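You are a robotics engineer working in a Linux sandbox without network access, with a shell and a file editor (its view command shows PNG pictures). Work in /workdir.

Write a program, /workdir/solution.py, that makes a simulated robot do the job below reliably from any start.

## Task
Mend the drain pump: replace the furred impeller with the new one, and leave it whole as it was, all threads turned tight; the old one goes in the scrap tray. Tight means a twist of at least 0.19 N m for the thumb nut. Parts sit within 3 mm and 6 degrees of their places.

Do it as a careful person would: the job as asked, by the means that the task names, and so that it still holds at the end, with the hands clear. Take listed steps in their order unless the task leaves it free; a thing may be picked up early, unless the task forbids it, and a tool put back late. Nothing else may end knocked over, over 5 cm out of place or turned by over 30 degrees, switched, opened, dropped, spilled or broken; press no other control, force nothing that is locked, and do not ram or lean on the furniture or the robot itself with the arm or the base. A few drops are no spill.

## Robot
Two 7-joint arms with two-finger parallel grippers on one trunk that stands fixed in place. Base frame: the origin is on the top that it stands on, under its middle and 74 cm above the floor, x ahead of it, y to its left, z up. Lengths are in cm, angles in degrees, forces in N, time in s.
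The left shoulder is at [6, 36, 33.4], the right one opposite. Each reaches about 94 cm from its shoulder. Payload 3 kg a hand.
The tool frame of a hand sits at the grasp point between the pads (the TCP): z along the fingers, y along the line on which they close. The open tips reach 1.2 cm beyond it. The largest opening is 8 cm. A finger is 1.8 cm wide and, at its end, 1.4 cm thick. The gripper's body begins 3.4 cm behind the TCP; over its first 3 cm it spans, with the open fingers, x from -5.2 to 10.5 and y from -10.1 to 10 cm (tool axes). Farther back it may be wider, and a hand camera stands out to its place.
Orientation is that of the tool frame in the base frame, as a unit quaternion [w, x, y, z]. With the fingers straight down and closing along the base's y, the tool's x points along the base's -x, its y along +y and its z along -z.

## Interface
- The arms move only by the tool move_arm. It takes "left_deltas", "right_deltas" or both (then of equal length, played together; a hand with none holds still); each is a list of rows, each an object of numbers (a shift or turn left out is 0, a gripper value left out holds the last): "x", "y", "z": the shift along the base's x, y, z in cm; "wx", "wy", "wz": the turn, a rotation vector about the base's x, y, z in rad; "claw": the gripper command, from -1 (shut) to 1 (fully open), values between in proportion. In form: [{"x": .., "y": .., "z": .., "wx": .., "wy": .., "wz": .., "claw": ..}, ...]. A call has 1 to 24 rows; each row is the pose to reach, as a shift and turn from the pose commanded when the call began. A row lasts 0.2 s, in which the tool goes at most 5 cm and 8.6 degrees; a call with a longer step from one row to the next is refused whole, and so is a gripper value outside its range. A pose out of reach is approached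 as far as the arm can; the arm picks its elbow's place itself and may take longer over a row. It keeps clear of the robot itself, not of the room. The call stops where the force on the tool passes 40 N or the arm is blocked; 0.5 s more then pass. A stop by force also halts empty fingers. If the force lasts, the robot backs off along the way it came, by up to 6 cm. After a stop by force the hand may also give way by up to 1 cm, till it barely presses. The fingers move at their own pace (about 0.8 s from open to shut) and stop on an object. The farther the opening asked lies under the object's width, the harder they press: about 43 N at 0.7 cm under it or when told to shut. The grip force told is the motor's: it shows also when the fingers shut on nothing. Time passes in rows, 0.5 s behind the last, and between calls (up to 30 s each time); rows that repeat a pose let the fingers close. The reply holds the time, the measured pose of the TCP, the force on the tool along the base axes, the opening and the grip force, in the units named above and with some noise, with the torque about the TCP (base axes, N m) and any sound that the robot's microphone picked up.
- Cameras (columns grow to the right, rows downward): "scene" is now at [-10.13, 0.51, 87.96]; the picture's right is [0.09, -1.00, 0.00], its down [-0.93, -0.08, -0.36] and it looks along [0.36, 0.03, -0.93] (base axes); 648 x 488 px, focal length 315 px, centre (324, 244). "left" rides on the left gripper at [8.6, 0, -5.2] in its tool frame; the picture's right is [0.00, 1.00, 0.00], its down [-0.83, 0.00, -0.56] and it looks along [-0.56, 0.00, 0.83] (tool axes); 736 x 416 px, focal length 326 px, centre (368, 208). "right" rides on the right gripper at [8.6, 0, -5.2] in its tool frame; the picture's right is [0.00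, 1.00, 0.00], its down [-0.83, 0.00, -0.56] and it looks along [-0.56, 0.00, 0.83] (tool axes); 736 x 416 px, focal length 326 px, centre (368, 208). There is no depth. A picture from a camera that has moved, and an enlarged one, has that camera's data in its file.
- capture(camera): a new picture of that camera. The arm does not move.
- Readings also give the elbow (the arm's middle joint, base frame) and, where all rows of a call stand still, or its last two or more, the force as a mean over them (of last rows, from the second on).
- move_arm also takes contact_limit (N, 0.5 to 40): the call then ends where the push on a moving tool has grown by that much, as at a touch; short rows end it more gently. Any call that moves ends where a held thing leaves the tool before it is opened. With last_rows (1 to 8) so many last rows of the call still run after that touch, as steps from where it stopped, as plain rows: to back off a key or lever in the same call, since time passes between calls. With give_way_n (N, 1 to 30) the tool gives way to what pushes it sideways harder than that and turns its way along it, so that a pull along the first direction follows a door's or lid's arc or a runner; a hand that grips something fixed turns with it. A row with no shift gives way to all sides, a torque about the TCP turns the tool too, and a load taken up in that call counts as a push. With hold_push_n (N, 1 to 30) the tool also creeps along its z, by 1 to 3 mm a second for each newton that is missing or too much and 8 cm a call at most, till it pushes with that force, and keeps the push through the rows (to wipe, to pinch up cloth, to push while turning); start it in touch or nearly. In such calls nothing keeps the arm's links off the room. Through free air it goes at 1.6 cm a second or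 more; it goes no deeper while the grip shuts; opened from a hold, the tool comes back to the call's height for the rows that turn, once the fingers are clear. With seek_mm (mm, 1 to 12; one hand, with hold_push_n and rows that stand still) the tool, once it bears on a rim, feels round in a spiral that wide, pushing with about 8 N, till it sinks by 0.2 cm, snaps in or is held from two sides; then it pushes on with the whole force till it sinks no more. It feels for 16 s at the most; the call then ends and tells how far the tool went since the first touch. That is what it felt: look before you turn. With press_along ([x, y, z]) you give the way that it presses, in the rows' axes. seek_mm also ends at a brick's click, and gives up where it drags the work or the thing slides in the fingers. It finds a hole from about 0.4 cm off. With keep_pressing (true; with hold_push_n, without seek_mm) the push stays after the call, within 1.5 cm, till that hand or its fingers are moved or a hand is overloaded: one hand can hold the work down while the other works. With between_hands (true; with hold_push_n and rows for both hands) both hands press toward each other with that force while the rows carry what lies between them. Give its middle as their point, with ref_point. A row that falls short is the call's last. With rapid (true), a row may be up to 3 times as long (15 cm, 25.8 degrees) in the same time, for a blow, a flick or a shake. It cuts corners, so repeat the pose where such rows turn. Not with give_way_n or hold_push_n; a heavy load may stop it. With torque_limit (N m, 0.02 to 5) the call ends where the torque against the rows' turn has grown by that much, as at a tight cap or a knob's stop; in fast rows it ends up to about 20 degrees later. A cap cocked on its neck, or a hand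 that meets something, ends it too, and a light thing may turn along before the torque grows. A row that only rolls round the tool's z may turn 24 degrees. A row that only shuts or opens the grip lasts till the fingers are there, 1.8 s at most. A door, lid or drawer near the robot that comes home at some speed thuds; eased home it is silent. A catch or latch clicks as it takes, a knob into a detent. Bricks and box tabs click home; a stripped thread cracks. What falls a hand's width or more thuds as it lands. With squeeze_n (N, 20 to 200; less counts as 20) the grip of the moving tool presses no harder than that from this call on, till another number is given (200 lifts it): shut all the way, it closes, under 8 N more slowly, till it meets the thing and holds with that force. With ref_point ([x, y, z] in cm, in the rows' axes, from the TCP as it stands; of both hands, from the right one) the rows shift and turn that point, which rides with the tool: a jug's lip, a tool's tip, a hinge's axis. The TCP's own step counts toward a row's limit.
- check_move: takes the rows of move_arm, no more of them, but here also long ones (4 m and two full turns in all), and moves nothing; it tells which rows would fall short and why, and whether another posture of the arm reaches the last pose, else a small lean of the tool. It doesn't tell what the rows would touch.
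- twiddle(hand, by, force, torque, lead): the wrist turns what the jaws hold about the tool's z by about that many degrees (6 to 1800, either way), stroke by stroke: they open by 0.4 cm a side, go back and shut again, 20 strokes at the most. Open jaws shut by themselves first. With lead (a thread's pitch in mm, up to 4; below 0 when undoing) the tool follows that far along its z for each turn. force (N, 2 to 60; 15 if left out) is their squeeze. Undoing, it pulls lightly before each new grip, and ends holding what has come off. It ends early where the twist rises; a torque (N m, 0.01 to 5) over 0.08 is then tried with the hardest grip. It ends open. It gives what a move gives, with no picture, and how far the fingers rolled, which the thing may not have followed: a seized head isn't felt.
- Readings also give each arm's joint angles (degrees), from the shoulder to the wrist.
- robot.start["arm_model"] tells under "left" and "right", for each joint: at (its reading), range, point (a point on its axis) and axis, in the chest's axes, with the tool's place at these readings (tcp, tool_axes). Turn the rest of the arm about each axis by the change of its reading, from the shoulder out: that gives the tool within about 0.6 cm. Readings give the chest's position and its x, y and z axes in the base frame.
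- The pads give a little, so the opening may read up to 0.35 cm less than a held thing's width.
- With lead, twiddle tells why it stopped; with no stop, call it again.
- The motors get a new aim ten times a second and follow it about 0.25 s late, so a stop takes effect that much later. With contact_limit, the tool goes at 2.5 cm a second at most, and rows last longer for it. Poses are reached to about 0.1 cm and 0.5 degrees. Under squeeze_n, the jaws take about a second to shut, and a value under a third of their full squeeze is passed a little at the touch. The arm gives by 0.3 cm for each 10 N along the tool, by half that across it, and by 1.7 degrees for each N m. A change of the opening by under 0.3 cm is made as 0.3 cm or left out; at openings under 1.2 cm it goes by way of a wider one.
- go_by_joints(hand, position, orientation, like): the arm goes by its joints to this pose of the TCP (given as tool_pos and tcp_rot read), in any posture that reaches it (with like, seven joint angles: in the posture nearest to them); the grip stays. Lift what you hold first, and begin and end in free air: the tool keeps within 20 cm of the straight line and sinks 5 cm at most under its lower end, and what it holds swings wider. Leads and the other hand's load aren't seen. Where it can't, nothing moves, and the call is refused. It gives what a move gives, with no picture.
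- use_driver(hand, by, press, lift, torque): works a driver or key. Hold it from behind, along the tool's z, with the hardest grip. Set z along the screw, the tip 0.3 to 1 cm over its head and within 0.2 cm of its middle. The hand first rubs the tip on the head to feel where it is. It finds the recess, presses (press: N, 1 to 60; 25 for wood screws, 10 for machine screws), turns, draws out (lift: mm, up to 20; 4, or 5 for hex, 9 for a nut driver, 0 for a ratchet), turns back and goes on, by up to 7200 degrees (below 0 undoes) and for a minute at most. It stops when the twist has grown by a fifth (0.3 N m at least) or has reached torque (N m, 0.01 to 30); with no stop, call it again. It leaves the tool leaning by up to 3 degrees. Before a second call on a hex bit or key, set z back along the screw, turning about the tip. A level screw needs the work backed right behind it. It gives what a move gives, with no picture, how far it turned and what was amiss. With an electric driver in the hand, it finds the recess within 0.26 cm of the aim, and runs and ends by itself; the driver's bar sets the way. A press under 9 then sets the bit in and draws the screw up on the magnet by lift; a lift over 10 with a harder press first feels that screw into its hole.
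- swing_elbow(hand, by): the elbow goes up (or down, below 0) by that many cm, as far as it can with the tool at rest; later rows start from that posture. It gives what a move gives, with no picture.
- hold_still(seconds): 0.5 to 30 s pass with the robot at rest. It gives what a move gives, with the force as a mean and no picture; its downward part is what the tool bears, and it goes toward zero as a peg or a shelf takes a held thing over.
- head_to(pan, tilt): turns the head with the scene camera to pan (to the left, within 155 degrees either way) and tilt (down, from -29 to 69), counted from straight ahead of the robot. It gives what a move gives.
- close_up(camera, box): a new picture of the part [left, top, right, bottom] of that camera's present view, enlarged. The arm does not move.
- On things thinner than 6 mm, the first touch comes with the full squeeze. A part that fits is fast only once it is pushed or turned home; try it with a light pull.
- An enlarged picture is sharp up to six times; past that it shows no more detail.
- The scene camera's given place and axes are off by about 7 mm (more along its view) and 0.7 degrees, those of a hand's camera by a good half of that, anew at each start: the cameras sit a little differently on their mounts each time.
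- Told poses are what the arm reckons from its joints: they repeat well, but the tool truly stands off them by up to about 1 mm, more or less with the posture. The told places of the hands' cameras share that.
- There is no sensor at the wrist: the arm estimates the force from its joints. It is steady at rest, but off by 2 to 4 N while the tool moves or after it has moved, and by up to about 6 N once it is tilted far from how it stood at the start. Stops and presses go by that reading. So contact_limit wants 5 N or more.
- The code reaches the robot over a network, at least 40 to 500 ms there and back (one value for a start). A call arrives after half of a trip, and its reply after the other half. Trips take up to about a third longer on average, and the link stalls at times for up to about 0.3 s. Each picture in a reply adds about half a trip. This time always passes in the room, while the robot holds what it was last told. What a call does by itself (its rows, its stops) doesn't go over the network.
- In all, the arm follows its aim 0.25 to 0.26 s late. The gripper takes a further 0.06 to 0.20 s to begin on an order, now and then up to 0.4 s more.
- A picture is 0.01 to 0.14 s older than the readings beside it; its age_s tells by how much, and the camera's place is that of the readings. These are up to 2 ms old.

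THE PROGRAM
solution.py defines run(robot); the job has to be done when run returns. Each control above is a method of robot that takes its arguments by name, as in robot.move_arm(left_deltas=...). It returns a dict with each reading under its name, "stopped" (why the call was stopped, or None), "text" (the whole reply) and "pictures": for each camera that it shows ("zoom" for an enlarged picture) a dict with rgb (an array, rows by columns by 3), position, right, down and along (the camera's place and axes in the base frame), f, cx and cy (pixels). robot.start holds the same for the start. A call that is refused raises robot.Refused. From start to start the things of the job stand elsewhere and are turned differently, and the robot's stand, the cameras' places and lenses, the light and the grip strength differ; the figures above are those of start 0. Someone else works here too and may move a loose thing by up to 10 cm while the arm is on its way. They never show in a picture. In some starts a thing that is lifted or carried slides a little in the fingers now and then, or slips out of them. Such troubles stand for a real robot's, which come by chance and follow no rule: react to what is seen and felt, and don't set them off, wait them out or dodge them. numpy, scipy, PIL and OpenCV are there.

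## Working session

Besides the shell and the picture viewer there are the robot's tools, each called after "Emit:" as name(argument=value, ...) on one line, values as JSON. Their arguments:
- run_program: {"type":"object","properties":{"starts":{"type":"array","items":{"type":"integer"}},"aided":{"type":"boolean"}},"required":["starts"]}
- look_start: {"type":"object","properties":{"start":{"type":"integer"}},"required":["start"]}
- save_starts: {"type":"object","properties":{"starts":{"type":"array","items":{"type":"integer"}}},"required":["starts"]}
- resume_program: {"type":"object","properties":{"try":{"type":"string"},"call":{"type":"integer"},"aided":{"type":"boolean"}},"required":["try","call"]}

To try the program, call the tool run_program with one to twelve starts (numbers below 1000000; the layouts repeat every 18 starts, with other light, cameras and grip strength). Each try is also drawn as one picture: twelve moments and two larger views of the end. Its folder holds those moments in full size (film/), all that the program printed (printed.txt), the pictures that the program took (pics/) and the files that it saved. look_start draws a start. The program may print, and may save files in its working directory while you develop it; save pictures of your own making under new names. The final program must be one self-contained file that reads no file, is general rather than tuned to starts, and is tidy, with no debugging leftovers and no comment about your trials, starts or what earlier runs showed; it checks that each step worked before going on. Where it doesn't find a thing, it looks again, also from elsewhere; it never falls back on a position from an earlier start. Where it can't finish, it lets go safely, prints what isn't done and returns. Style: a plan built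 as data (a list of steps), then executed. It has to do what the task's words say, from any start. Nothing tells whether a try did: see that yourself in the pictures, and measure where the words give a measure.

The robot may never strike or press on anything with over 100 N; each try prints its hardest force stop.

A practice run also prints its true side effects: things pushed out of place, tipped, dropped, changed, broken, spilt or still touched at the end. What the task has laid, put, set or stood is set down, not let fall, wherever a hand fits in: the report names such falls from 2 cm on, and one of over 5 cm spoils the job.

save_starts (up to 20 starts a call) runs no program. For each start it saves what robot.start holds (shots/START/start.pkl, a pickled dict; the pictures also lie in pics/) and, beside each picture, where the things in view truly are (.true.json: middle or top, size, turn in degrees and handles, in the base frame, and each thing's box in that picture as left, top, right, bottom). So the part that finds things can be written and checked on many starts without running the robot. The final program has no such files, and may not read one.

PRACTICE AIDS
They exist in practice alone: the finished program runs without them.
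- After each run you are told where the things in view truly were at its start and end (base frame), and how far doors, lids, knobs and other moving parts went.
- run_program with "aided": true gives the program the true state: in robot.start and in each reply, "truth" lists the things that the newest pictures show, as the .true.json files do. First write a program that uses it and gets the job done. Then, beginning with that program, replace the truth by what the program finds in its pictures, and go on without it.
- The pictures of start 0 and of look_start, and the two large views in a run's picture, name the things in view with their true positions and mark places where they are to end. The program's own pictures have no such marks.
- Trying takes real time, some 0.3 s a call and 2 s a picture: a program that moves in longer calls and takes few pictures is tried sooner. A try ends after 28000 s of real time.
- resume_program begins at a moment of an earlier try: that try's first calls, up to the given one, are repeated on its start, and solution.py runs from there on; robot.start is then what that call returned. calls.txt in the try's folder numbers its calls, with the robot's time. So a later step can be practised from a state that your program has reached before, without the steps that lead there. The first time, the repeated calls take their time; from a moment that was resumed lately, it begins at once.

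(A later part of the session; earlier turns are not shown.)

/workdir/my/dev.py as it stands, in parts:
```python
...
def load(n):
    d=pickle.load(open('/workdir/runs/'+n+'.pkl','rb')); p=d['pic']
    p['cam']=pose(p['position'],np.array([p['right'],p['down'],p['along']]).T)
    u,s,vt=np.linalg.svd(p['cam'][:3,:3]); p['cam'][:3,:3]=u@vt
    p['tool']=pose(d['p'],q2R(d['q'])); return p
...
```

```bash
cd /workdir && ls && ls my && cat my/vis.py
```

```text
my
pics
runs
shots
solution.py
start0
P1.pkl
P3.pkl
b1.py
b2.py
b3.py
b4.py
b5.py
b6.py
b7.py
b8.py
bundle.py
dev.py
fix1.pkl
lib0.py
m0.png
m1.png
m2.png
mont.py
v.png
v2.png
vis.py
import math
from dataclasses import dataclass, field
import cv2
import numpy as np
from scipy.spatial.transform import Rotation

def pose(xyz=(0, 0, 0), turn=None):
    T = np.eye(4)
    T[:3, 3] = xyz
    if turn is not None:
        T[:3, :3] = turn
    return T

def rot(axis, degrees):
    return Rotation.from_euler(axis, degrees, degrees=True).as_matrix()

def upright(x, y, z, yaw=0.0):
    return pose((x, y, z), rot("z", yaw))

def inverse(T):
    return pose(-T[:3, :3].T @ T[:3, 3], T[:3, :3].T)

def apply(T, points):
    return np.asarray(points, float) @ T[:3, :3].T + T[:3, 3]

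def nudge(six):
    return pose(six[:3], Rotation.from_rotvec(six[3:]).as_matrix())

def segment(a, b, gap):
    a, b = np.array(a, float), np.array(b, float)
    length = np.linalg.norm(b - a)
    n = max(1, int(length / gap))
    t = (np.arange(n)[:, None] + 0.5) / n
    return a + t * (b - a), np.tile((b - a) / length, (n, 1))

SKIN = 0.03

class Rod:
    def __init__(self, radius, low, high, at=(0, 0, 0), turn=None, rims="lh", sides=True):
        self.r, self.low, self.high, self.rims, self.sides = radius, low, high, rims, sides
        self.T = pose(at, turn)
    def edges(self, eye, gap):
        eye = apply(inverse(self.T), eye)
        found = []
        n = max(10, int(2 * math.pi * self.r / gap))
        a = 2 * math.pi * (np.arange(n) + 0.5) / n
        for rim in self.rims:
            z = self.low if rim == "l" else self.high
            found.append((np.c_[self.r * np.cos(a), self.r * np.sin(a), np.full(n, z)],
                          np.c_[-np.sin(a), np.cos(a), np.zeros(n)]))
        away = math.hypot(eye[0], eye[1])
        if self.sides and away > 1.5 * self.r:
            for sign in (-1, 1):
                b = math.atan2(eye[1], eye[0]) + sign * math.acos(self.r / away)
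                x, y = self.r * math.cos(b), self.r * math.sin(b)
                found.append(segment((x, y, self.low), (x, y, self.high), gap))
        return [(apply(self.T, p), t @ self.T[:3, :3].T) for p, t in found]
    def hides(self, eye, points):
        back = inverse(self.T)
        p = apply(back, points)
        d = apply(back, eye) - p
        a = d[:, 0] ** 2 + d[:, 1] ** 2 + 1e-12
        b = (p[:, 0] * d[:, 0] + p[:, 1] * d[:, 1]) / a
        root = b * b - (p[:, 0] ** 2 + p[:, 1] ** 2 - (self.r - SKIN) ** 2) / a
        half = np.sqrt(np.maximum(root, 0))
        z = (np.array([[self.low + SKIN], [self.high - SKIN]]) - p[:, 2]) / (d[:, 2] + 1e-12)
        return (root > 0) & (np.maximum(np.maximum(-b - half, z.min(0)), 0) < np.minimum(np.minimum(-b + half, z.max(0)), 1))

class Ring(Rod):
    def __init__(self, radius, z, at=(0, 0, 0), turn=None):
        super().__init__(radius, z, z, at, turn, rims="h", sides=False)
    def hides(self, eye, points):
        return np.zeros(len(points), bool)

class Block:
    def __init__(self, xs, ys, zs, yaw=0.0, trim=0.0, drawn=True):
        self.span = np.sort(np.array([xs, ys, zs], float), axis=1).T
        self.T = upright(0, 0, 0, yaw)
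        self.trim, self.drawn = trim, drawn
    def edges(self, eye, gap):
        found = []
        for axis in range(3 if self.drawn else 0):
            if self.trim and axis == 2: continue
            i, j = (axis + 1) % 3, (axis + 2) % 3
            for u in self.span[:, i]:
                for v in self.span[:, j]:
                    ends = self.span + [[self.trim], [-self.trim]]
                    ends[:, i], ends[:, j] = u, v
                    found.append(segment(*ends, gap))
        return [(apply(self.T, p), t @ self.T[:3, :3].T) for p, t in found]
    def hides(self, eye, points):
        back = inverse(self.T)
        p = apply(back, points)
        t = ((self.span + [[SKIN], [-SKIN]])[:, None] - p) / (apply(back, eye) - p + 1e-12)
        return np.maximum(t.min(0).max(1), 0) < np.minimum(t.max(0).min(1), 1)

def hidden(bodies, eye, points):
    out = np.zeros(len(points), bool)
    for solids, T in bodies:
        back = inverse(T)
        e, p = apply(back, eye), apply(back, points)
        for solid in solids:
            out |= solid.hides(e, p)
    return out

def outline(solids, T, eye, gap, others=()):
    local = apply(inverse(T), eye)
    found = [e for solid in solids for e in solid.edges(local, gap)]
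    points, tangents = np.vstack([e[0] for e in found]), np.vstack([e[1] for e in found])
    seen = ~hidden([(solids, T), *others], eye, apply(T, points))
    return points[seen], tangents[seen]

class View:
    def __init__(self, picture, fix=None):
        self.rgb, self.f = picture["rgb"], picture["f"]
        self.centre = np.array([picture["cx"], picture["cy"]], float)
        axes = np.array([picture["right"], picture["down"], picture["along"]], float).T
        self.told = pose(picture["position"], Rotation.from_matrix(axes).as_matrix())
        self.cam = self.told if fix is None else self.told @ fix
        self.size = np.array(self.rgb.shape[1::-1], float)
        self.tone = np.log(cv2.GaussianBlur(self.rgb.astype(np.float32), (0, 0), 1.0) + 20)
        slope = np.abs(np.diff(self.tone, axis=1)).mean(2)
        self.grain = max(float(np.median(slope)), 0.0025)

    def project(self, points, cam=None):
        local = apply(inverse(self.cam if cam is None else cam), points)
        return local[..., :2] / np.maximum(local[..., 2:], 0.5) * self.f + self.centre

    def inside(self, uv, margin=2):
        return np.all((uv > margin) & (uv < self.size - margin), axis=-1)

    def steps_near(self, uv, normals, reach):
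        offsets = np.arange(-reach - 2, reach + 3, dtype=float)
        along = normals[:, ::-1] * [1, -1]
        profile = 0
        for side in (-2, 0, 2):
            at = (uv + side * along - 0.5)[:, None] + offsets[:, None] * normals[:, None]
            profile = profile + cv2.remap(self.tone, at.astype(np.float32), None, cv2.INTER_LINEAR, borderMode=cv2.BORDER_REPLICATE) / 3
        slope = np.sqrt((np.square(profile[:, 2:] - profile[:, :-2])).mean(2)) / 2 / self.grain
        before, here, after = slope[:, :-2], slope[:, 1:-1], slope[:, 2:]
        peak = (here >= before) & (here > after) & (here > 2.5)
        place = offsets[2:-2] + 0.5 * (before - after) / np.minimum(before - 2 * here + after, -1e-9) * peak
        return place, np.where(peak, here / (here + 6), 0)

def normals_of(view, cam, T, points, tangents):
    uv = view.project(apply(T, points), cam)
    d = view.project(apply(T, points + 0.01 * tangents), cam) - uv
    d /= np.linalg.norm(d, axis=1, keepdims=True) + 1e-12
    return uv, d[:, ::-1] * [-1, 1]

def fit(terms, spread, reaches=(8, 5, 3, 2), x=None, pixels=5):
    """terms: (view, solids, place, others); place(x) -> (camera pose, part pose)"""
    spread = np.asarray(spread, float)
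    x = np.zeros(len(spread)) if x is None else np.array(x, float)
    for reach in reaches:
        slopes, places, strengths, owner = [], [], [], []
        for k, (view, solids, place, others) in enumerate(terms):
            cam, T = place(x)
            gap = pixels * np.linalg.norm(cam[:3, 3] - T[:3, 3]) / view.f
            points, tangents = outline(solids, T, cam[:3, 3], gap, others)
            uv, normals = normals_of(view, cam, T, points, tangents)
            keep = view.inside(uv, 4)
            if not keep.any():
                continue
            points, uv, normals = points[keep], uv[keep], normals[keep]
            columns = []
            for step in np.diag(spread * 0.01):
                cam, T = place(x + step)
                columns.append(((view.project(apply(T, points), cam) - uv) * normals).sum(1) / 0.01)
            where, strength = view.steps_near(uv, normals, reach)
            slopes.append(np.array(columns).T); places.append(where); strengths.append(strength); owner.append(np.full(len(uv), k))
        if not slopes:
            return x, np.zeros(len(terms)), 0
        J, where, strength, owner = np.vstack(slopes), np.vstack(places), np.vstack(strengths), np.concatenate(owner)
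        change = np.zeros(len(x))
        for width in np.geomspace(reach / 2, max(reach / 5, 0.6), 8):
            miss = where - (J @ change)[:, None]
            pull = strength * np.exp(-0.5 * (miss / width) ** 2)
            pull /= pull.sum(1, keepdims=True) + 0.15
            weight = pull.sum(1) / (4 * width ** 2)
            aim = (pull * where).sum(1) / (4 * width ** 2)
            change = np.linalg.solve(J.T @ (J * weight[:, None]) + np.eye(len(x)), J.T @ aim - x / spread)
        x = x + change * spread
    hit = ((np.abs(where - (J @ change)[:, None]) < 1.3) & (strength > 0)).any(1)
    return x, np.array([hit[owner == k].mean() if (owner == k).any() else 0 for k in range(len(terms))]), len(hit)

class Lines:
    def __init__(self, *pairs):
        self.pairs = pairs
    def edges(self, eye, gap):
        return [segment(a, b, gap) for a, b in self.pairs]
    def hides(self, eye, points):
        return np.zeros(len(points), bool)

MOUNT = pose((8.626, 0, -5.183), Rotation.from_matrix(np.array([[0, 1, 0], [-0.8271, 0, -0.5621], [-0.5621, 0, 0.8271]]).T).as_matrix())
```

```bash
cd /workdir && cat my/b3.py && cat my/b8.py && cat my/dev.py && cat my/lib0.py && cat my/b5.py
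```

```text
from bundle import *
import pickle
P=pickle.load(open('my/P1.pkl','rb'))
P.update(nz=12.5,ny=4.6,pz=11.1,l=6,w=2.2,iz=12.8,pb=10.7,tz=12.4,tl=2.2,tw=1.92,dz=0,nr=1.25,ir=1.3,qx=0,qy=0,qyaw=0,hx=0,hy=0,
 b0=-5,b1=6,by=8.5,bz=.6,s0=-3.75,s1=4.7,sy=7.2,sr=.4,sz=.75,fx=3.4,fy=6,fb=6.5,pr=.55,sdr=.3,sdz=11.9,sdt=.16,sdc=.2,hr=2.8,oy=-.8,oz=8.8,orad=.95,ol=6.1,
 ax=.88,ay=.92,az=.92,ab=-.6,ai=0,ch=1.4,sh=.42,wr=.6,wz=7.6,shz=9,shc=.25,sht=.17,bor=2.35,
 dr=1.95,dt=.25,ur=.7,uc=.12,ut=.6,vz=1.25,vr=1.9,vt=.09,iyaw=0,ix=0,iy=0,il=7.7)
def body(P): return [Block((P['b0'],P['b1']),(-P['by'],P['by']),(0,P['bz']),trim=.3)]+[Ring(P['sr'],P['sz'],(x,s*P['sy'],0)) for x in (P['s0'],P['s1']) for s in (-1,1)]+[
  Block((-P['fx'],P['fx']),(-P['fy'],P['fy']),(P['fb'],7),trim=1.6),Block((-5.6,-3.4),(-2.8,1.2),(6.5,7),drawn=False),Block((-5,-4),(-2.6,-1.8),(7,9.4),drawn=False),Block((-5,-4),(.2,1),(7,9.4),drawn=False),
  Block((-3,5.8),(-2.5,2.5),(.6,5),drawn=False),Block((-2.5,2.5),(-4.3,4.3),(.6,6.5),drawn=False)]+[r for s in (-1,1) for r in (Rod(P['pr'],7,10.7,(0,s*4.6,0),rims=''),Rod(P['sdr'],10.7,P['sdz']-P['sdc'],(0,s*4.6,0),rims=''),Ring(P['sdt'],P['sdz'],(0,s*4.6,0)))]
def shaft(P): return [Ring(P['wr'],P['wz']),Rod(.3,P['wz'],P['shz']-P['shc'],rims=''),Ring(P['sht'],P['shz'])]
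def nut(P,y): return [Rod(P['nr'],P['nlow'],P['nz'],(0,y,0),rims='h'),Ring(P['nh'],P['nz'],(0,y,0))]
def hous(P): return [Rod(P['hr'],7,10.7),Rod(P['ir'],10.7,P['iz']-P['ic'],rims=''),Ring(P['ib'],P['iz']),Rod(P['orad'],2.7,P['ol'],(0,P['oy'],P['oz']),rot('y',-90),rims='h')]
def plate(P): return [Block((-P['w'],P['w']),(-P['l'],P['l']),(P['pb'],P['pz']),trim=.05),Ring(P['ch'],P['pz']),Ring(P['sh'],P['pz'],(0,4.6,0)),Ring(P['sh'],P['pz'],(0,-4.6,0))]+[Block((s*P['tw'],s*P['w']),(-P['tl'],P['tl']),(P['pz']-.2,P['tz']),trim=.05) for s in (-1,1)]
def imp(P): return [Rod(P['dr'],0,P['dt']),Rod(P['ur'],P['vz'],2.5-P['uc'],rims=''),Rod(P['ur'],0,P['vz'],rims='',sides=False),Ring(P['ut'],2.5)]+[Block((.7,P['vr']),(-P['vt'],P['vt']),(P['dt']-.1,P['vz']),yaw=90+60*k) for k in range(6)]
def pads(P,w):
    out=[]
    for s in (-1,1):
        i,o=s*(w/2+P['ai']),s*(w/2+P['ay']); x=P['ax']
        out+=[Lines(((x,i,P['az']),(x,o,P['az'])),((x,o,.8),(x,o,P['ab'])),((-x,i,P['ab']),(-x,o-s*.1,P['ab'])),((-x,i,P['ab']),(-x,i,.1)))]
    return out
def fingers(w): return [b for s in (-1,1) for b in (Block((-.85,.85),(s*(w/2+.05),s*(w/2+1.4)),(-.55,1.0),drawn=False),Block((-1,1),(s*(w/2+1),s*(w/2+2.6)),(-3.4,-.6),drawn=False))]
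def mk(v,stage,w=8):
    def fn(P):
        T=upright(P['px'],P['py'],P['dz'],P['pyaw']); tool=v.told@inverse(MOUNT)
        if stage=='pads': return v.told@fixof(P),[(pads(P,w),tool,1)]
        b=[(body(P),T,1),(fingers(w),tool,0)]
        if stage=='all': b+=[(nut(P,4.6)+nut(P,-4.6),T,1),(plate(P),T,1),(hous(P),T,1)]
        if stage=='plate': b+=[(plate(P),T@upright(P['qx'],P['qy'],0,P['qyaw']),1),(hous(P),T,1)]
        if stage=='hous': b+=[(hous(P),T,1)]
        if stage=='imp': b+=[(imp(P),T@upright(P['ix'],P['iy'],P['il'],P['iyaw']),1)]
        if stage=='shaft': b+=[(shaft(P),T,1)]
        return v.told@fixof(P),b
    return fn
sets=[(f'017_start1/c{k}z','all',8) for k in range(13)]+[(f'017_start1/c{k}','all',8) for k in (1,4,6,10,11)]+[('017_start1/w8','pads',7.99),('017_start1/w5','pads',5),('017_start1/w2.5','pads',2.52)]
sets+=[(f'010_start1/{a}{k}{z}',s,8) for a,s,n in (('plate','plate',3),('hous','hous',3),('imp','imp',3),('impb','imp',2)) for k in range(n) for z in ('z',)]+[(f'011_start1/{a}{k}{z}','shaft',8) for a in ('shaft','shaftb') for k in range(2) for z in ('z','')]
if __name__=='__main__':
    pics=[load(n) for n,_,_ in sets]; views=[View(p) for p in pics]; fns=[mk(v,s,w) for v,(_,s,w) in zip(views,sets)]
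    free=dict(cx=.2,cy=.2,cz=.2,ra=.3,rb=.3,rc=.3,px=.1,py=.1,pyaw=.3,dz=.1,qx=.1,qy=.1,qyaw=1,iyaw=3)
    free.update({k:.1 for k in 'b0 b1 by bz s0 s1 sy sr sz fx fy fb pr sdr sdz sdt hr oy oz orad ol ay az ab ai ch sh wr wz shz sht dr dt ur ut vz vr vt il nr nh ib ir tl tw'.split()})
    P=bundle(list(zip(views,fns)),P,free,(9,5,3,2),pixels=9)
    pickle.dump(P,open('my/P3.pkl','wb'))
    idx=[3,13,19,22,25,27,31,34]
    show([pics[i] for i in idx],[fns[i] for i in idx],P,cols=2,sc=1.25,gap=.08,gain=1.4)
from b5 import *
import glob
def pic(path):
    d=json.load(open(path[:-4]+'.json')); d['rgb']=np.array(Image.open(path).convert('RGB')); return d
def layout(s):
    d={}
    for k in (s%18,s%18+18):
        for n,t in truth(k).items(): d.setdefault(n,t)
    if s%18==15: d['new impeller']=dict(centre=[np.nan]*3,yaw=0)
    return d
def chroma(rgb):
    L=np.log(cv2.GaussianBlur(rgb.astype(np.float32),(0,0),1)+10); c=L[...,[0,2]]-L[...,[1]]
    return c-np.median(c.reshape(-1,2),0),L[...,1]-np.median(L[...,1])
if __name__=='__main__':
    np.set_printoptions(precision=2,suppress=True,linewidth=200)
    print('brass green red blue cream coil table leafgreen leafblue')
    for f in sorted(glob.glob('runs/019_start*/pics/00[45]_*.png')):
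        s=int(f.split('start')[1].split('/')[0]); t=layout(s); p=pic(f); v=View(p); c,l=chroma(p['rgb'])
        T=upright(*t['clamp plate']['centre'][:2],0,t['clamp plate']['yaw']+90); sg=1 if 'left' in f else -1
        def best(P,d,r=3):
            u,w=v.project(np.array(P,float)).astype(int); q=c[max(w-r,0):w+r+1,max(u-r,0):u+r+1].reshape(-1,2)
            if not len(q): return np.array([0,0.])
            return q[np.argsort(q@np.array(d))[int(len(q)*.8)]]
        Lf=upright(*t['drain pump leaflet']['centre'][:2],0,t['drain pump leaflet']['yaw']); face=lambda u,w:apply(Lf,[u,-9.65+w*.451,w*.893])
        print(s,*[best(*a) for a in ((apply(T,[0,4.6*sg,12.2]),(0,-1)),(apply(T,[0,7.5*sg,.6]),(-1,0)),(t['scrap tray']['top'],(1,0)),(t['new impeller']['centre'],(0,1)),(apply(T,[-5,-.8,9.3]),(0,-1)),(apply(T,[4.8,0,5]),(0,-1)),(apply(T,[-10,-18,0]),(0,1)),(face(6.3,4),(-1,0)),(face(-4.7,19.8),(0,1)))])
    for n,uvs in (('011_start1/tray2',[(365,130)]),('010_start1/lay_hous',[(330,210),(470,200)]),('010_start1/lay_nutA',[(350,215)]),('010_start1/imp1',[(368,200)]),('017_start1/c10',[(245,165)])):
        c,l=chroma(load(n)['rgb']); print(n,[(c[v,u],l[v,u]) for u,v in uvs])
import pickle, sys
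sys.path.insert(0,'/workdir/my')
from vis import *
from PIL import Image
def q2R(q): return Rotation.from_quat([q[1],q[2],q[3],q[0]]).as_matrix()
def load(n):
    d=pickle.load(open('/workdir/runs/'+n+'.pkl','rb')); p=d['pic']
    p['cam']=pose(p['position'],np.array([p['right'],p['down'],p['along']]).T)
    u,s,vt=np.linalg.svd(p['cam'][:3,:3]); p['cam'][:3,:3]=u@vt
    p['tool']=pose(d['p'],q2R(d['q'])); return p
def proj(p,cam,P):
    c=apply(inverse(cam),P); return c[...,:2]/c[...,2:]*p['f']+[p['cx'],p['cy']]
def backp(p,cam,uv,z):
    d=cam[:3,:3]@np.r_[(np.array(uv,float)-[p['cx'],p['cy']])/p['f'],1]; return cam[:3,3]+d*(z-cam[2,3])/d[2]
def tri(obs):
    A=np.zeros((3,3));b=np.zeros(3)
    for p,cam,uv in obs:
        d=cam[:3,:3]@np.r_[(np.array(uv,float)-[p['cx'],p['cy']])/p['f'],1]; d/=np.linalg.norm(d)
        M=np.eye(3)-np.outer(d,d); A+=M; b+=M@cam[:3,3]
    return np.linalg.solve(A,b)
def draw(p,cam,bodies,gap=0.12,sc=1,gain=1.0):
    im=cv2.resize(np.clip(p['rgb']*gain,0,255).astype(np.uint8),None,fx=sc,fy=sc,interpolation=cv2.INTER_CUBIC)
    for k,(s,T) in enumerate(bodies):
        P,_=outline(s,T,cam[:3,3],gap,bodies[:k]+bodies[k+1:])
        for u,v in proj(p,cam,apply(T,P))*sc:
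            if 0<=u<im.shape[1] and 0<=v<im.shape[0]: im[int(v),int(u)]=(255,0,255); im[int(v),min(int(u)+1,im.shape[1]-1)]=(255,0,255)
    return im
def grid(ims,cols,out='/workdir/my/v.png'):
    h=max(i.shape[0] for i in ims); w=max(i.shape[1] for i in ims)
    M=np.zeros((h*((len(ims)+cols-1)//cols),w*cols,3),np.uint8)
    for k,i in enumerate(ims): M[(k//cols)*h:(k//cols)*h+i.shape[0],(k%cols)*w:(k%cols)*w+i.shape[1]]=i
    Image.fromarray(M).save(out)
import numpy as np, pickle, math
from scipy.spatial.transform import Rotation as Rot
from PIL import Image

def q2R(q): return Rot.from_quat([q[1],q[2],q[3],q[0]]).as_matrix()
def R2q(R):
    x,y,z,w=Rot.from_matrix(R).as_quat(); return [float(w),float(x),float(y),float(z)]
def Rz(d): return Rot.from_euler('z',d,degrees=True).as_matrix()
def Ry(d): return Rot.from_euler('y',d,degrees=True).as_matrix()
def Rx(d): return Rot.from_euler('x',d,degrees=True).as_matrix()
DOWN=np.diag([-1.,1,-1])
def down(yaw): return Rz(yaw)@DOWN

class Arm:
    def __init__(s,robot,hand):
        s.r=robot; s.h=hand; s.last=robot.start; s.sync(); s.n=0
    def sync(s):
        s.p=np.array(s.last[s.h+'_tool_pos'],float); s.R=q2R(s.last[s.h+'_tcp_rot'])
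    def pos(s): return np.array(s.last[s.h+'_tool_pos'],float)
    def rot(s): return q2R(s.last[s.h+'_tcp_rot'])
    def rows(s,rows,**kw):
        s.last=s.r.move_arm(**{s.h+'_deltas':rows},**kw); return s.last
    def go(s,p=None,R=None,claw=None,step=3.0,astep=8.0,hold=0,**kw):
        p=s.p if p is None else np.array(p,float); R=s.R if R is None else R
        while True:
            d=p-s.p; w=Rot.from_matrix(R@s.R.T).as_rotvec()
            n=max(1,math.ceil(np.linalg.norm(d)/step),math.ceil(np.degrees(np.linalg.norm(w))/astep))
            m=min(n,24-hold); rows=[]
            for i in range(1,m+1):
                f=i/n; row=dict(x=d[0]*f,y=d[1]*f,z=d[2]*f,wx=w[0]*f,wy=w[1]*f,wz=w[2]*f)
                row={k:float(v) for k,v in row.items()}
                if claw is not None: row['claw']=claw
                rows.append(row)
            if m==n: rows+= [dict(rows[-1])]*hold
            o=s.rows(rows,**kw)
            if 'out of reach' in o['text']: raise RuntimeError(o['text'])
            if o['stopped']:
                s.sync()
                if 'contact_limit' in kw and 'changed by' in o['stopped']: return o
                raise RuntimeError(o['stopped'])
            s.p=s.p+d*m/n; s.R=Rot.from_rotvec(w*m/n).as_matrix()@s.R
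            if m==n: return o
    def snap(s,name,box=None,cam=None):
        cam=cam or s.h
        o=s.r.capture(camera=cam) if box is None else s.r.close_up(camera=cam,box=list(box))
        pic=o['pictures'][cam if box is None else 'zoom']
        Image.fromarray(pic['rgb']).save(name+'.png')
        pickle.dump({'pic':pic,'p':s.last[s.h+'_tool_pos'],'q':s.last[s.h+'_tcp_rot'],'text':o['text'],'truth':o.get('truth')},open(name+'.pkl','wb'))
        return pic
def project(pic,P):
    d=np.asarray(P,float)-pic['position']; z=d@pic['along']
    return np.stack([pic['cx']+pic['f']*(d@pic['right'])/z,pic['cy']+pic['f']*(d@pic['down'])/z],-1)
def zoom_at(arm,name,P,half,cam=None):
    cam=cam or arm.h
    pic=arm.r.capture(camera=cam)['pictures'][cam]
    u,v=project(pic,P); h=half*pic['f']/np.linalg.norm(np.array(P)-pic['position'])
    H,W=pic['rgb'].shape[:2]
    return arm.snap(name,[int(max(0,u-h)),int(max(0,v-h)),int(min(W,u+h)),int(min(H,v+h))],cam)
def things(o):
    t=o['truth']; t=t['things'] if isinstance(t,dict) else t
    return t
def brief(o,h='left',tag=''):
    keep=[l for l in o['text'].split('\n') if not l.startswith(('right_' if h=='left' else 'left_','chest',h+'_elbow','head'))]
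    print('--',tag,' | '.join(keep).replace(h+'_',''))
def claw(w): return float(np.clip(w/4-1,-1,1))
def b2(o,h='right',tag=''):
    f=o.get(h+'_mean force',o[h+'_contact_force']); R=q2R(o[h+'_tcp_rot'])
    print(tag,'t',o['time'],'p',o[h+'_tool_pos'],'yaw %.1f'%np.degrees(np.arctan2(-R[1,0],-R[0,0])),'F',f,'T',o[h+'_ft_torque'],'w',o[h+'_width'],'g',o[h+'_gripper_force'],'j7',o[h+'_joint angles'][6],(o['stopped'] or '')[24:80],[l for l in o['text'].split('\n') if not l.startswith(('left','right','time','chest','stop','head'))] or '')
def roll(A,deg,dz=0,step=20,hold=0,**kw):
    n=max(1,math.ceil(abs(deg)/step))
    rows=[dict(wz=float(np.radians(deg*i/n)),z=float(dz*i/n)) for i in range(1,n+1)]
    o=A.rows(rows+[rows[-1]]*hold,**kw)
    if 'out of reach' in o['text']: raise RuntimeError(o['text'])
    if o['stopped']: A.sync()
    else: A.R=Rz(deg)@A.R; A.p=A.p+[0,0,dz]
    return o
def yaw_of(R): return np.degrees(np.arctan2(-R[1,0],-R[0,0]))
HB=[200,230,536,416]
def views(A,name,P,yaw,half=4.0,specs=((9,0),(9,7),(14,3))):
    for i,(h,back) in enumerate(specs):
        d=Rz(yaw)@np.array([1.,0,0])
        A.go(np.array(P)+[0,0,h]+d*(3-back),down(yaw))
        A.snap(f'{name}{i}'); 
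        try: zoom_at(A,f'{name}{i}z',P,half)
        except Exception as e: print('zoom',e)
from dev import *
import json
def truth(s):
    d={}
    for c in ('scene','left','right'):
        for t in json.load(open(f'/workdir/shots/{s}/pics/000_{c}.true.json'))['things']: d.setdefault(t['name'],t)
    return d
def sp(s,c='scene'): return pickle.load(open(f'/workdir/shots/{s}/start.pkl','rb'))['pictures'][c]
if __name__=='__main__':
    R=[Rod(5,0,6),Block((-12,8),(-2.5,2.5),(9.5,11)),Rod(2,0,75,(0,0,11),rot('y',-13))]+[b for s in (-1,1) for b in (Block((-1,13),(s*21,s*42),(0,14)),Rod(6,14,40,(6,s*36,0)))]
    ims=[]
    for s in (10,5,15,16,22,26):
        p=sp(s); v=View(p); ims.append(draw(p,v.cam,[(R,np.eye(4))],.5,1.0,1.2))
    grid(ims,3)
    out=[]
    for s in (0,2,6,13,27,31,35,25):
        p=sp(s); v=View(p); t=truth(s)['drain pump leaflet']; T=upright(*t['centre'][:2],0,t['yaw'])
        u,w=np.meshgrid(np.linspace(-24,24,480),np.linspace(32,-3,350))
        a=math.radians(63.2)
        Pn=np.stack([u,-9.65+w*math.cos(a),w*math.sin(a)],-1)
        uv=v.project(apply(T,Pn)).astype(np.float32)-.5
        im=cv2.remap(p['rgb'],uv,None,cv2.INTER_LINEAR); cv2.rectangle(im,(30,23),(450,320),(255,0,255),1); out.append(im)
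    grid(out,4,'/workdir/my/v2.png')
```

```bash
cd /workdir && python3 -c "
import pickle
P=pickle.load(open('my/P3.pkl','rb')); print({k:round(float(v),3) for k,v in P.items()})
s=pickle.load(open('shots/0/start.pkl','rb')); print(s.keys()); print(s['text']); 
import json; print(json.dumps(s['arm_model'])[:3000])
"; cat shots/0/pics/000_scene.true.json | head -c 3000; ls runs; ls runs/019_start18 runs/019_start18/pics; cat runs/017_start1/calls.txt | head -20
```

```text
{'cx': 0.095, 'cy': 0.125, 'cz': 0.635, 'ra': -0.148, 'rb': -0.242, 'rc': 0.046, 'px': 26.003, 'py': 2.014, 'pyaw': 0.003, 'nz': 12.5, 'nr': 1.248, 'nh': 0.303, 'nlow': 11.4, 'ny': 4.6, 'iz': 12.8, 'ib': 0.974, 'ir': 1.303, 'ic': 0.15, 'hx': 0.0, 'hy': 0.0, 'qx': 0.094, 'qy': 0.093, 'qyaw': -0.009, 'w': 2.2, 'l': 6.0, 'pz': 11.1, 'pb': 10.7, 'tz': 12.4, 'tl': 2.174, 'tw': 1.908, 'ch': 1.376, 'dz': 0.002, 'b0': -5.001, 'b1': 6.039, 'by': 8.534, 'bz': 0.556, 's0': -3.612, 's1': 4.605, 'sy': 7.191, 'sr': 0.39, 'sz': 0.983, 'fx': 3.364, 'fy': 5.948, 'fb': 6.301, 'pr': 0.626, 'sdr': 0.305, 'sdz': 11.956, 'sdt': 0.273, 'sdc': 0.2, 'hr': 2.857, 'oy': -0.801, 'oz': 8.612, 'orad': 0.959, 'ol': 6.006, 'ax': 0.88, 'ay': 0.926, 'az': 0.972, 'ab': -0.524, 'ai': -0.0, 'sh': 0.359, 'wr': 0.606, 'wz': 7.711, 'shz': 9.116, 'shc': 0.25, 'sht': 0.184, 'bor': 2.35, 'dr': 2.003, 'dt': 0.19, 'ur': 0.753, 'uc': 0.12, 'ut': 0.65, 'vz': 1.165, 'vr': 1.935, 'vt': 0.098, 'iyaw': 0.027, 'ix': 0.0, 'iy': 0.0, 'il': 7.719}
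dict_keys(['stopped', 'text', 'time', 'left_tool_pos', 'left_tcp_rot', 'left_contact_force', 'left_ft_torque', 'left_width', 'left_gripper_force', 'left_joint angles', 'left_elbow', 'right_tool_pos', 'right_tcp_rot', 'right_contact_force', 'right_ft_torque', 'right_width', 'right_gripper_force', 'right_joint angles', 'right_elbow', 'chest position', 'chest axes', 'head pan, tilt', 'pictures', 'arm_model'])
time: 0.0
left_tool_pos: [43.39, 30.32, 40.21]
left_tcp_rot: [0.0, -0.001, 1.0, 0.0]
left_contact_force: [-0.1, -0.1, -0.1]
left_ft_torque: [0.01, -0.01, 0.0]
left_width: 8.02
left_gripper_force: 0.0
left_joint angles: [3.0, -32.8, 4.7, 139.9, 2.7, 72.8, 6.3]
left_elbow: [-4.2, 35.81, 64.42]
right_tool_pos: [69.46, -36.05, 39.01]
right_tcp_rot: [0.001, 0.0, 1.0, 0.0]
right_contact_force: [0.0, 0.0, -0.1]
right_ft_torque: [0.01, 0.01, -0.01]
right_width: 8.02
right_gripper_force: 0.1
right_joint angles: [-3.2, 13.6, 3.6, 92.2, -0.9, 74.2, 0.6]
right_elbow: [21.38, -36.31, 62.2]
chest position: [-0.0, -0.0, 33.42]
chest axes: [[1.0, 0.0, 0.0], [0.0, 1.0, 0.0], [0.0, 0.0, 1.0]]
head pan, tilt: [5.0, 68.7]
{"left": {"at": [2.99, -32.76, 4.75, 139.94, 2.67, 72.78, 6.28], "range": [[-164.0, 164.0], [-99.0, 99.0], [-164.0, 164.0], [6.0, 174.0], [-164.0, 164.0], [-33.0, 179.0], [-209.0, 119.0]], "point": [[6.0, 36.0, 0.0], [6.0, 36.0, 0.0], [-11.08, 36.89, 26.58], [-4.21, 35.85, 31.03], [34.64, 31.25, 27.51], [34.64, 31.25, 27.51], [43.38, 30.3, 16.8]], "axis": [[0.0, 0.0, -1.0], [0.0522, 0.9986, 0.0], [0.5404, -0.0282, -0.8409], [0.1215, 0.9916, 0.0448], [-0.9494, 0.1029, 0.2966], [0.1079, 0.9942, 0.0003], [0.0005, -0.0004, 1.0]], "slides": [false, false, false, false, false, false, false], "tcp": [43.38, 30.31, 6.8], "tool_axes": [[-1.0, -0.0016, 0.0005], [-0.0016, 1.0, 0.0004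], [-0.0005, 0.0004, -1.0]]}, "right": {"at": [-3.19, 13.6, 3.58, 92.19, -0.91, 74.16, 0.58], "range": [[-164.0, 164.0], [-99.0, 99.0], [-164.0, 164.0], [6.0, 174.0], [-164.0, 164.0], [-33.0, 179.0], [-209.0, 119.0]], "point": [[6.0, -36.0, 0.0], [6.0, -36.0, 0.0], [13.42, -36.41, 30.72], [21.44, -36.35, 28.78], [60.63, -36.12, 26.29], [60.63, -36.12, 26.29], [69.45, -36.04, 15.6]], "axis": [[0.0, 0.0, 1.0], [0.0557, 0.9984, 0.0], [0.2347, -0.0131, 0.972], [-0.0049, 0.9999, 0.0147], [0.9624, 0.0087, -0.2717], [-0.0093, 1.0, -0.0007], [0.0014, -0.0006, -1.0]], "slides": [false, false, false, false, false, false, false], "tcp": [69.46, -36.05, 5.6], "tool_axes": [[-1.0, 0.0008, -0.0014], [0.0008, 1.0, -0.0006], [0.0014, -0.0006, -1.0]]}}
{"time_s": 0.0, "things": [{"name": "new impeller", "centre": [27.7, -6.1, 1.3], "size": [3.9, 3.9, 2.5], "yaw": -73.0, "tilt": 0, "foot_top_z": [0.0, 2.5], "box": [350, 228, 363, 241]}, {"name": "pump housing", "centre": [24.4, 7.0, 9.9], "size": [5.6, 8.8, 5.8], "yaw": -90.0, "tilt": 0, "foot_top_z": [7.0, 12.8], "box": [303, 214, 322, 246]}, {"name": "clamp plate", "centre": [26.0, 7.0, 11.6], "size": [12.0, 4.4, 1.7], "yaw": -90.0, "tilt": 0, "foot_top_z": [10.7, 12.4], "box": [289, 211, 335, 230]}, {"name": "thumb nut", "centre": [26.0, 11.6, 11.8], "size": [2.4, 2.4, 1.4], "yaw": -90.0, "tilt": 0, "foot_top_z": [11.1, 12.5], "box": [290, 213, 300, 223]}, {"name": "thumb nut", "centre": [26.0, 2.4, 11.8], "size": [2.4, 2.4, 1.4], "yaw": -90.0, "tilt": 0, "foot_top_z": [11.1, 12.5], "box": [324, 215, 334, 225]}, {"name": "scrap tray", "top": [17.4, 22.6, 0.4], "size": [11.2, 8.2], "yaw": -74.0}, {"name": "pump spares box", "centre": [59.0, -43.0, 6.0], "size": [17.0, 11.0, 12.0], "yaw": -99.0, "tilt": 0, "foot_top_z": [0.0, 12.0], "box":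 [443, 116, 516, 177]}, {"name": "drain pump leaflet", "centre": [48.5, 3.0, 13.3], "size": [42.0, 19.3, 26.5], "yaw": -82.0, "tilt": 0, "foot_top_z": [0.0, 26.5], "box": [252, 95, 414, 203]}]}002_start1
003_start1
004_start1
005_start1
006_start1
007_start1
008_start1
009_start1
010_start1
011_start1
012_start1
013_start1
014_start1
015_start1
016_start1
017_start1
019_start18
019_start20
019_start22
019_start23
019_start24
019_start26
019_start27
019_start28
019_start30
019_start31
019_start32
019_start34
020_start1
runs/019_start18:
calls.txt
film
film.png
pics
printed.txt
solution.py

runs/019_start18/pics:
000_left.json
000_left.png
000_right.json
000_right.png
000_scene.json
000_scene.png
004_left.json
004_left.png
005_right.json
005_right.png
006_scene.json
006_scene.png
1 3.8 s go_by_joints
2 5.8 s move_arm
3 6.6 s move_arm
4 8.2 s move_arm
5 10.0 s move_arm
6 10.0 s capture
7 10.3 s capture
8 10.4 s close_up
9 10.7 s capture
10 11.0 s close_up
11 12.0 s move_arm
12 13.8 s move_arm
13 15.2 s move_arm
14 15.2 s capture
15 15.6 s capture
16 15.8 s close_up
17 16.1 s capture
18 16.2 s close_up
19 17.2 s move_arm
20 19.0 s move_arm
```

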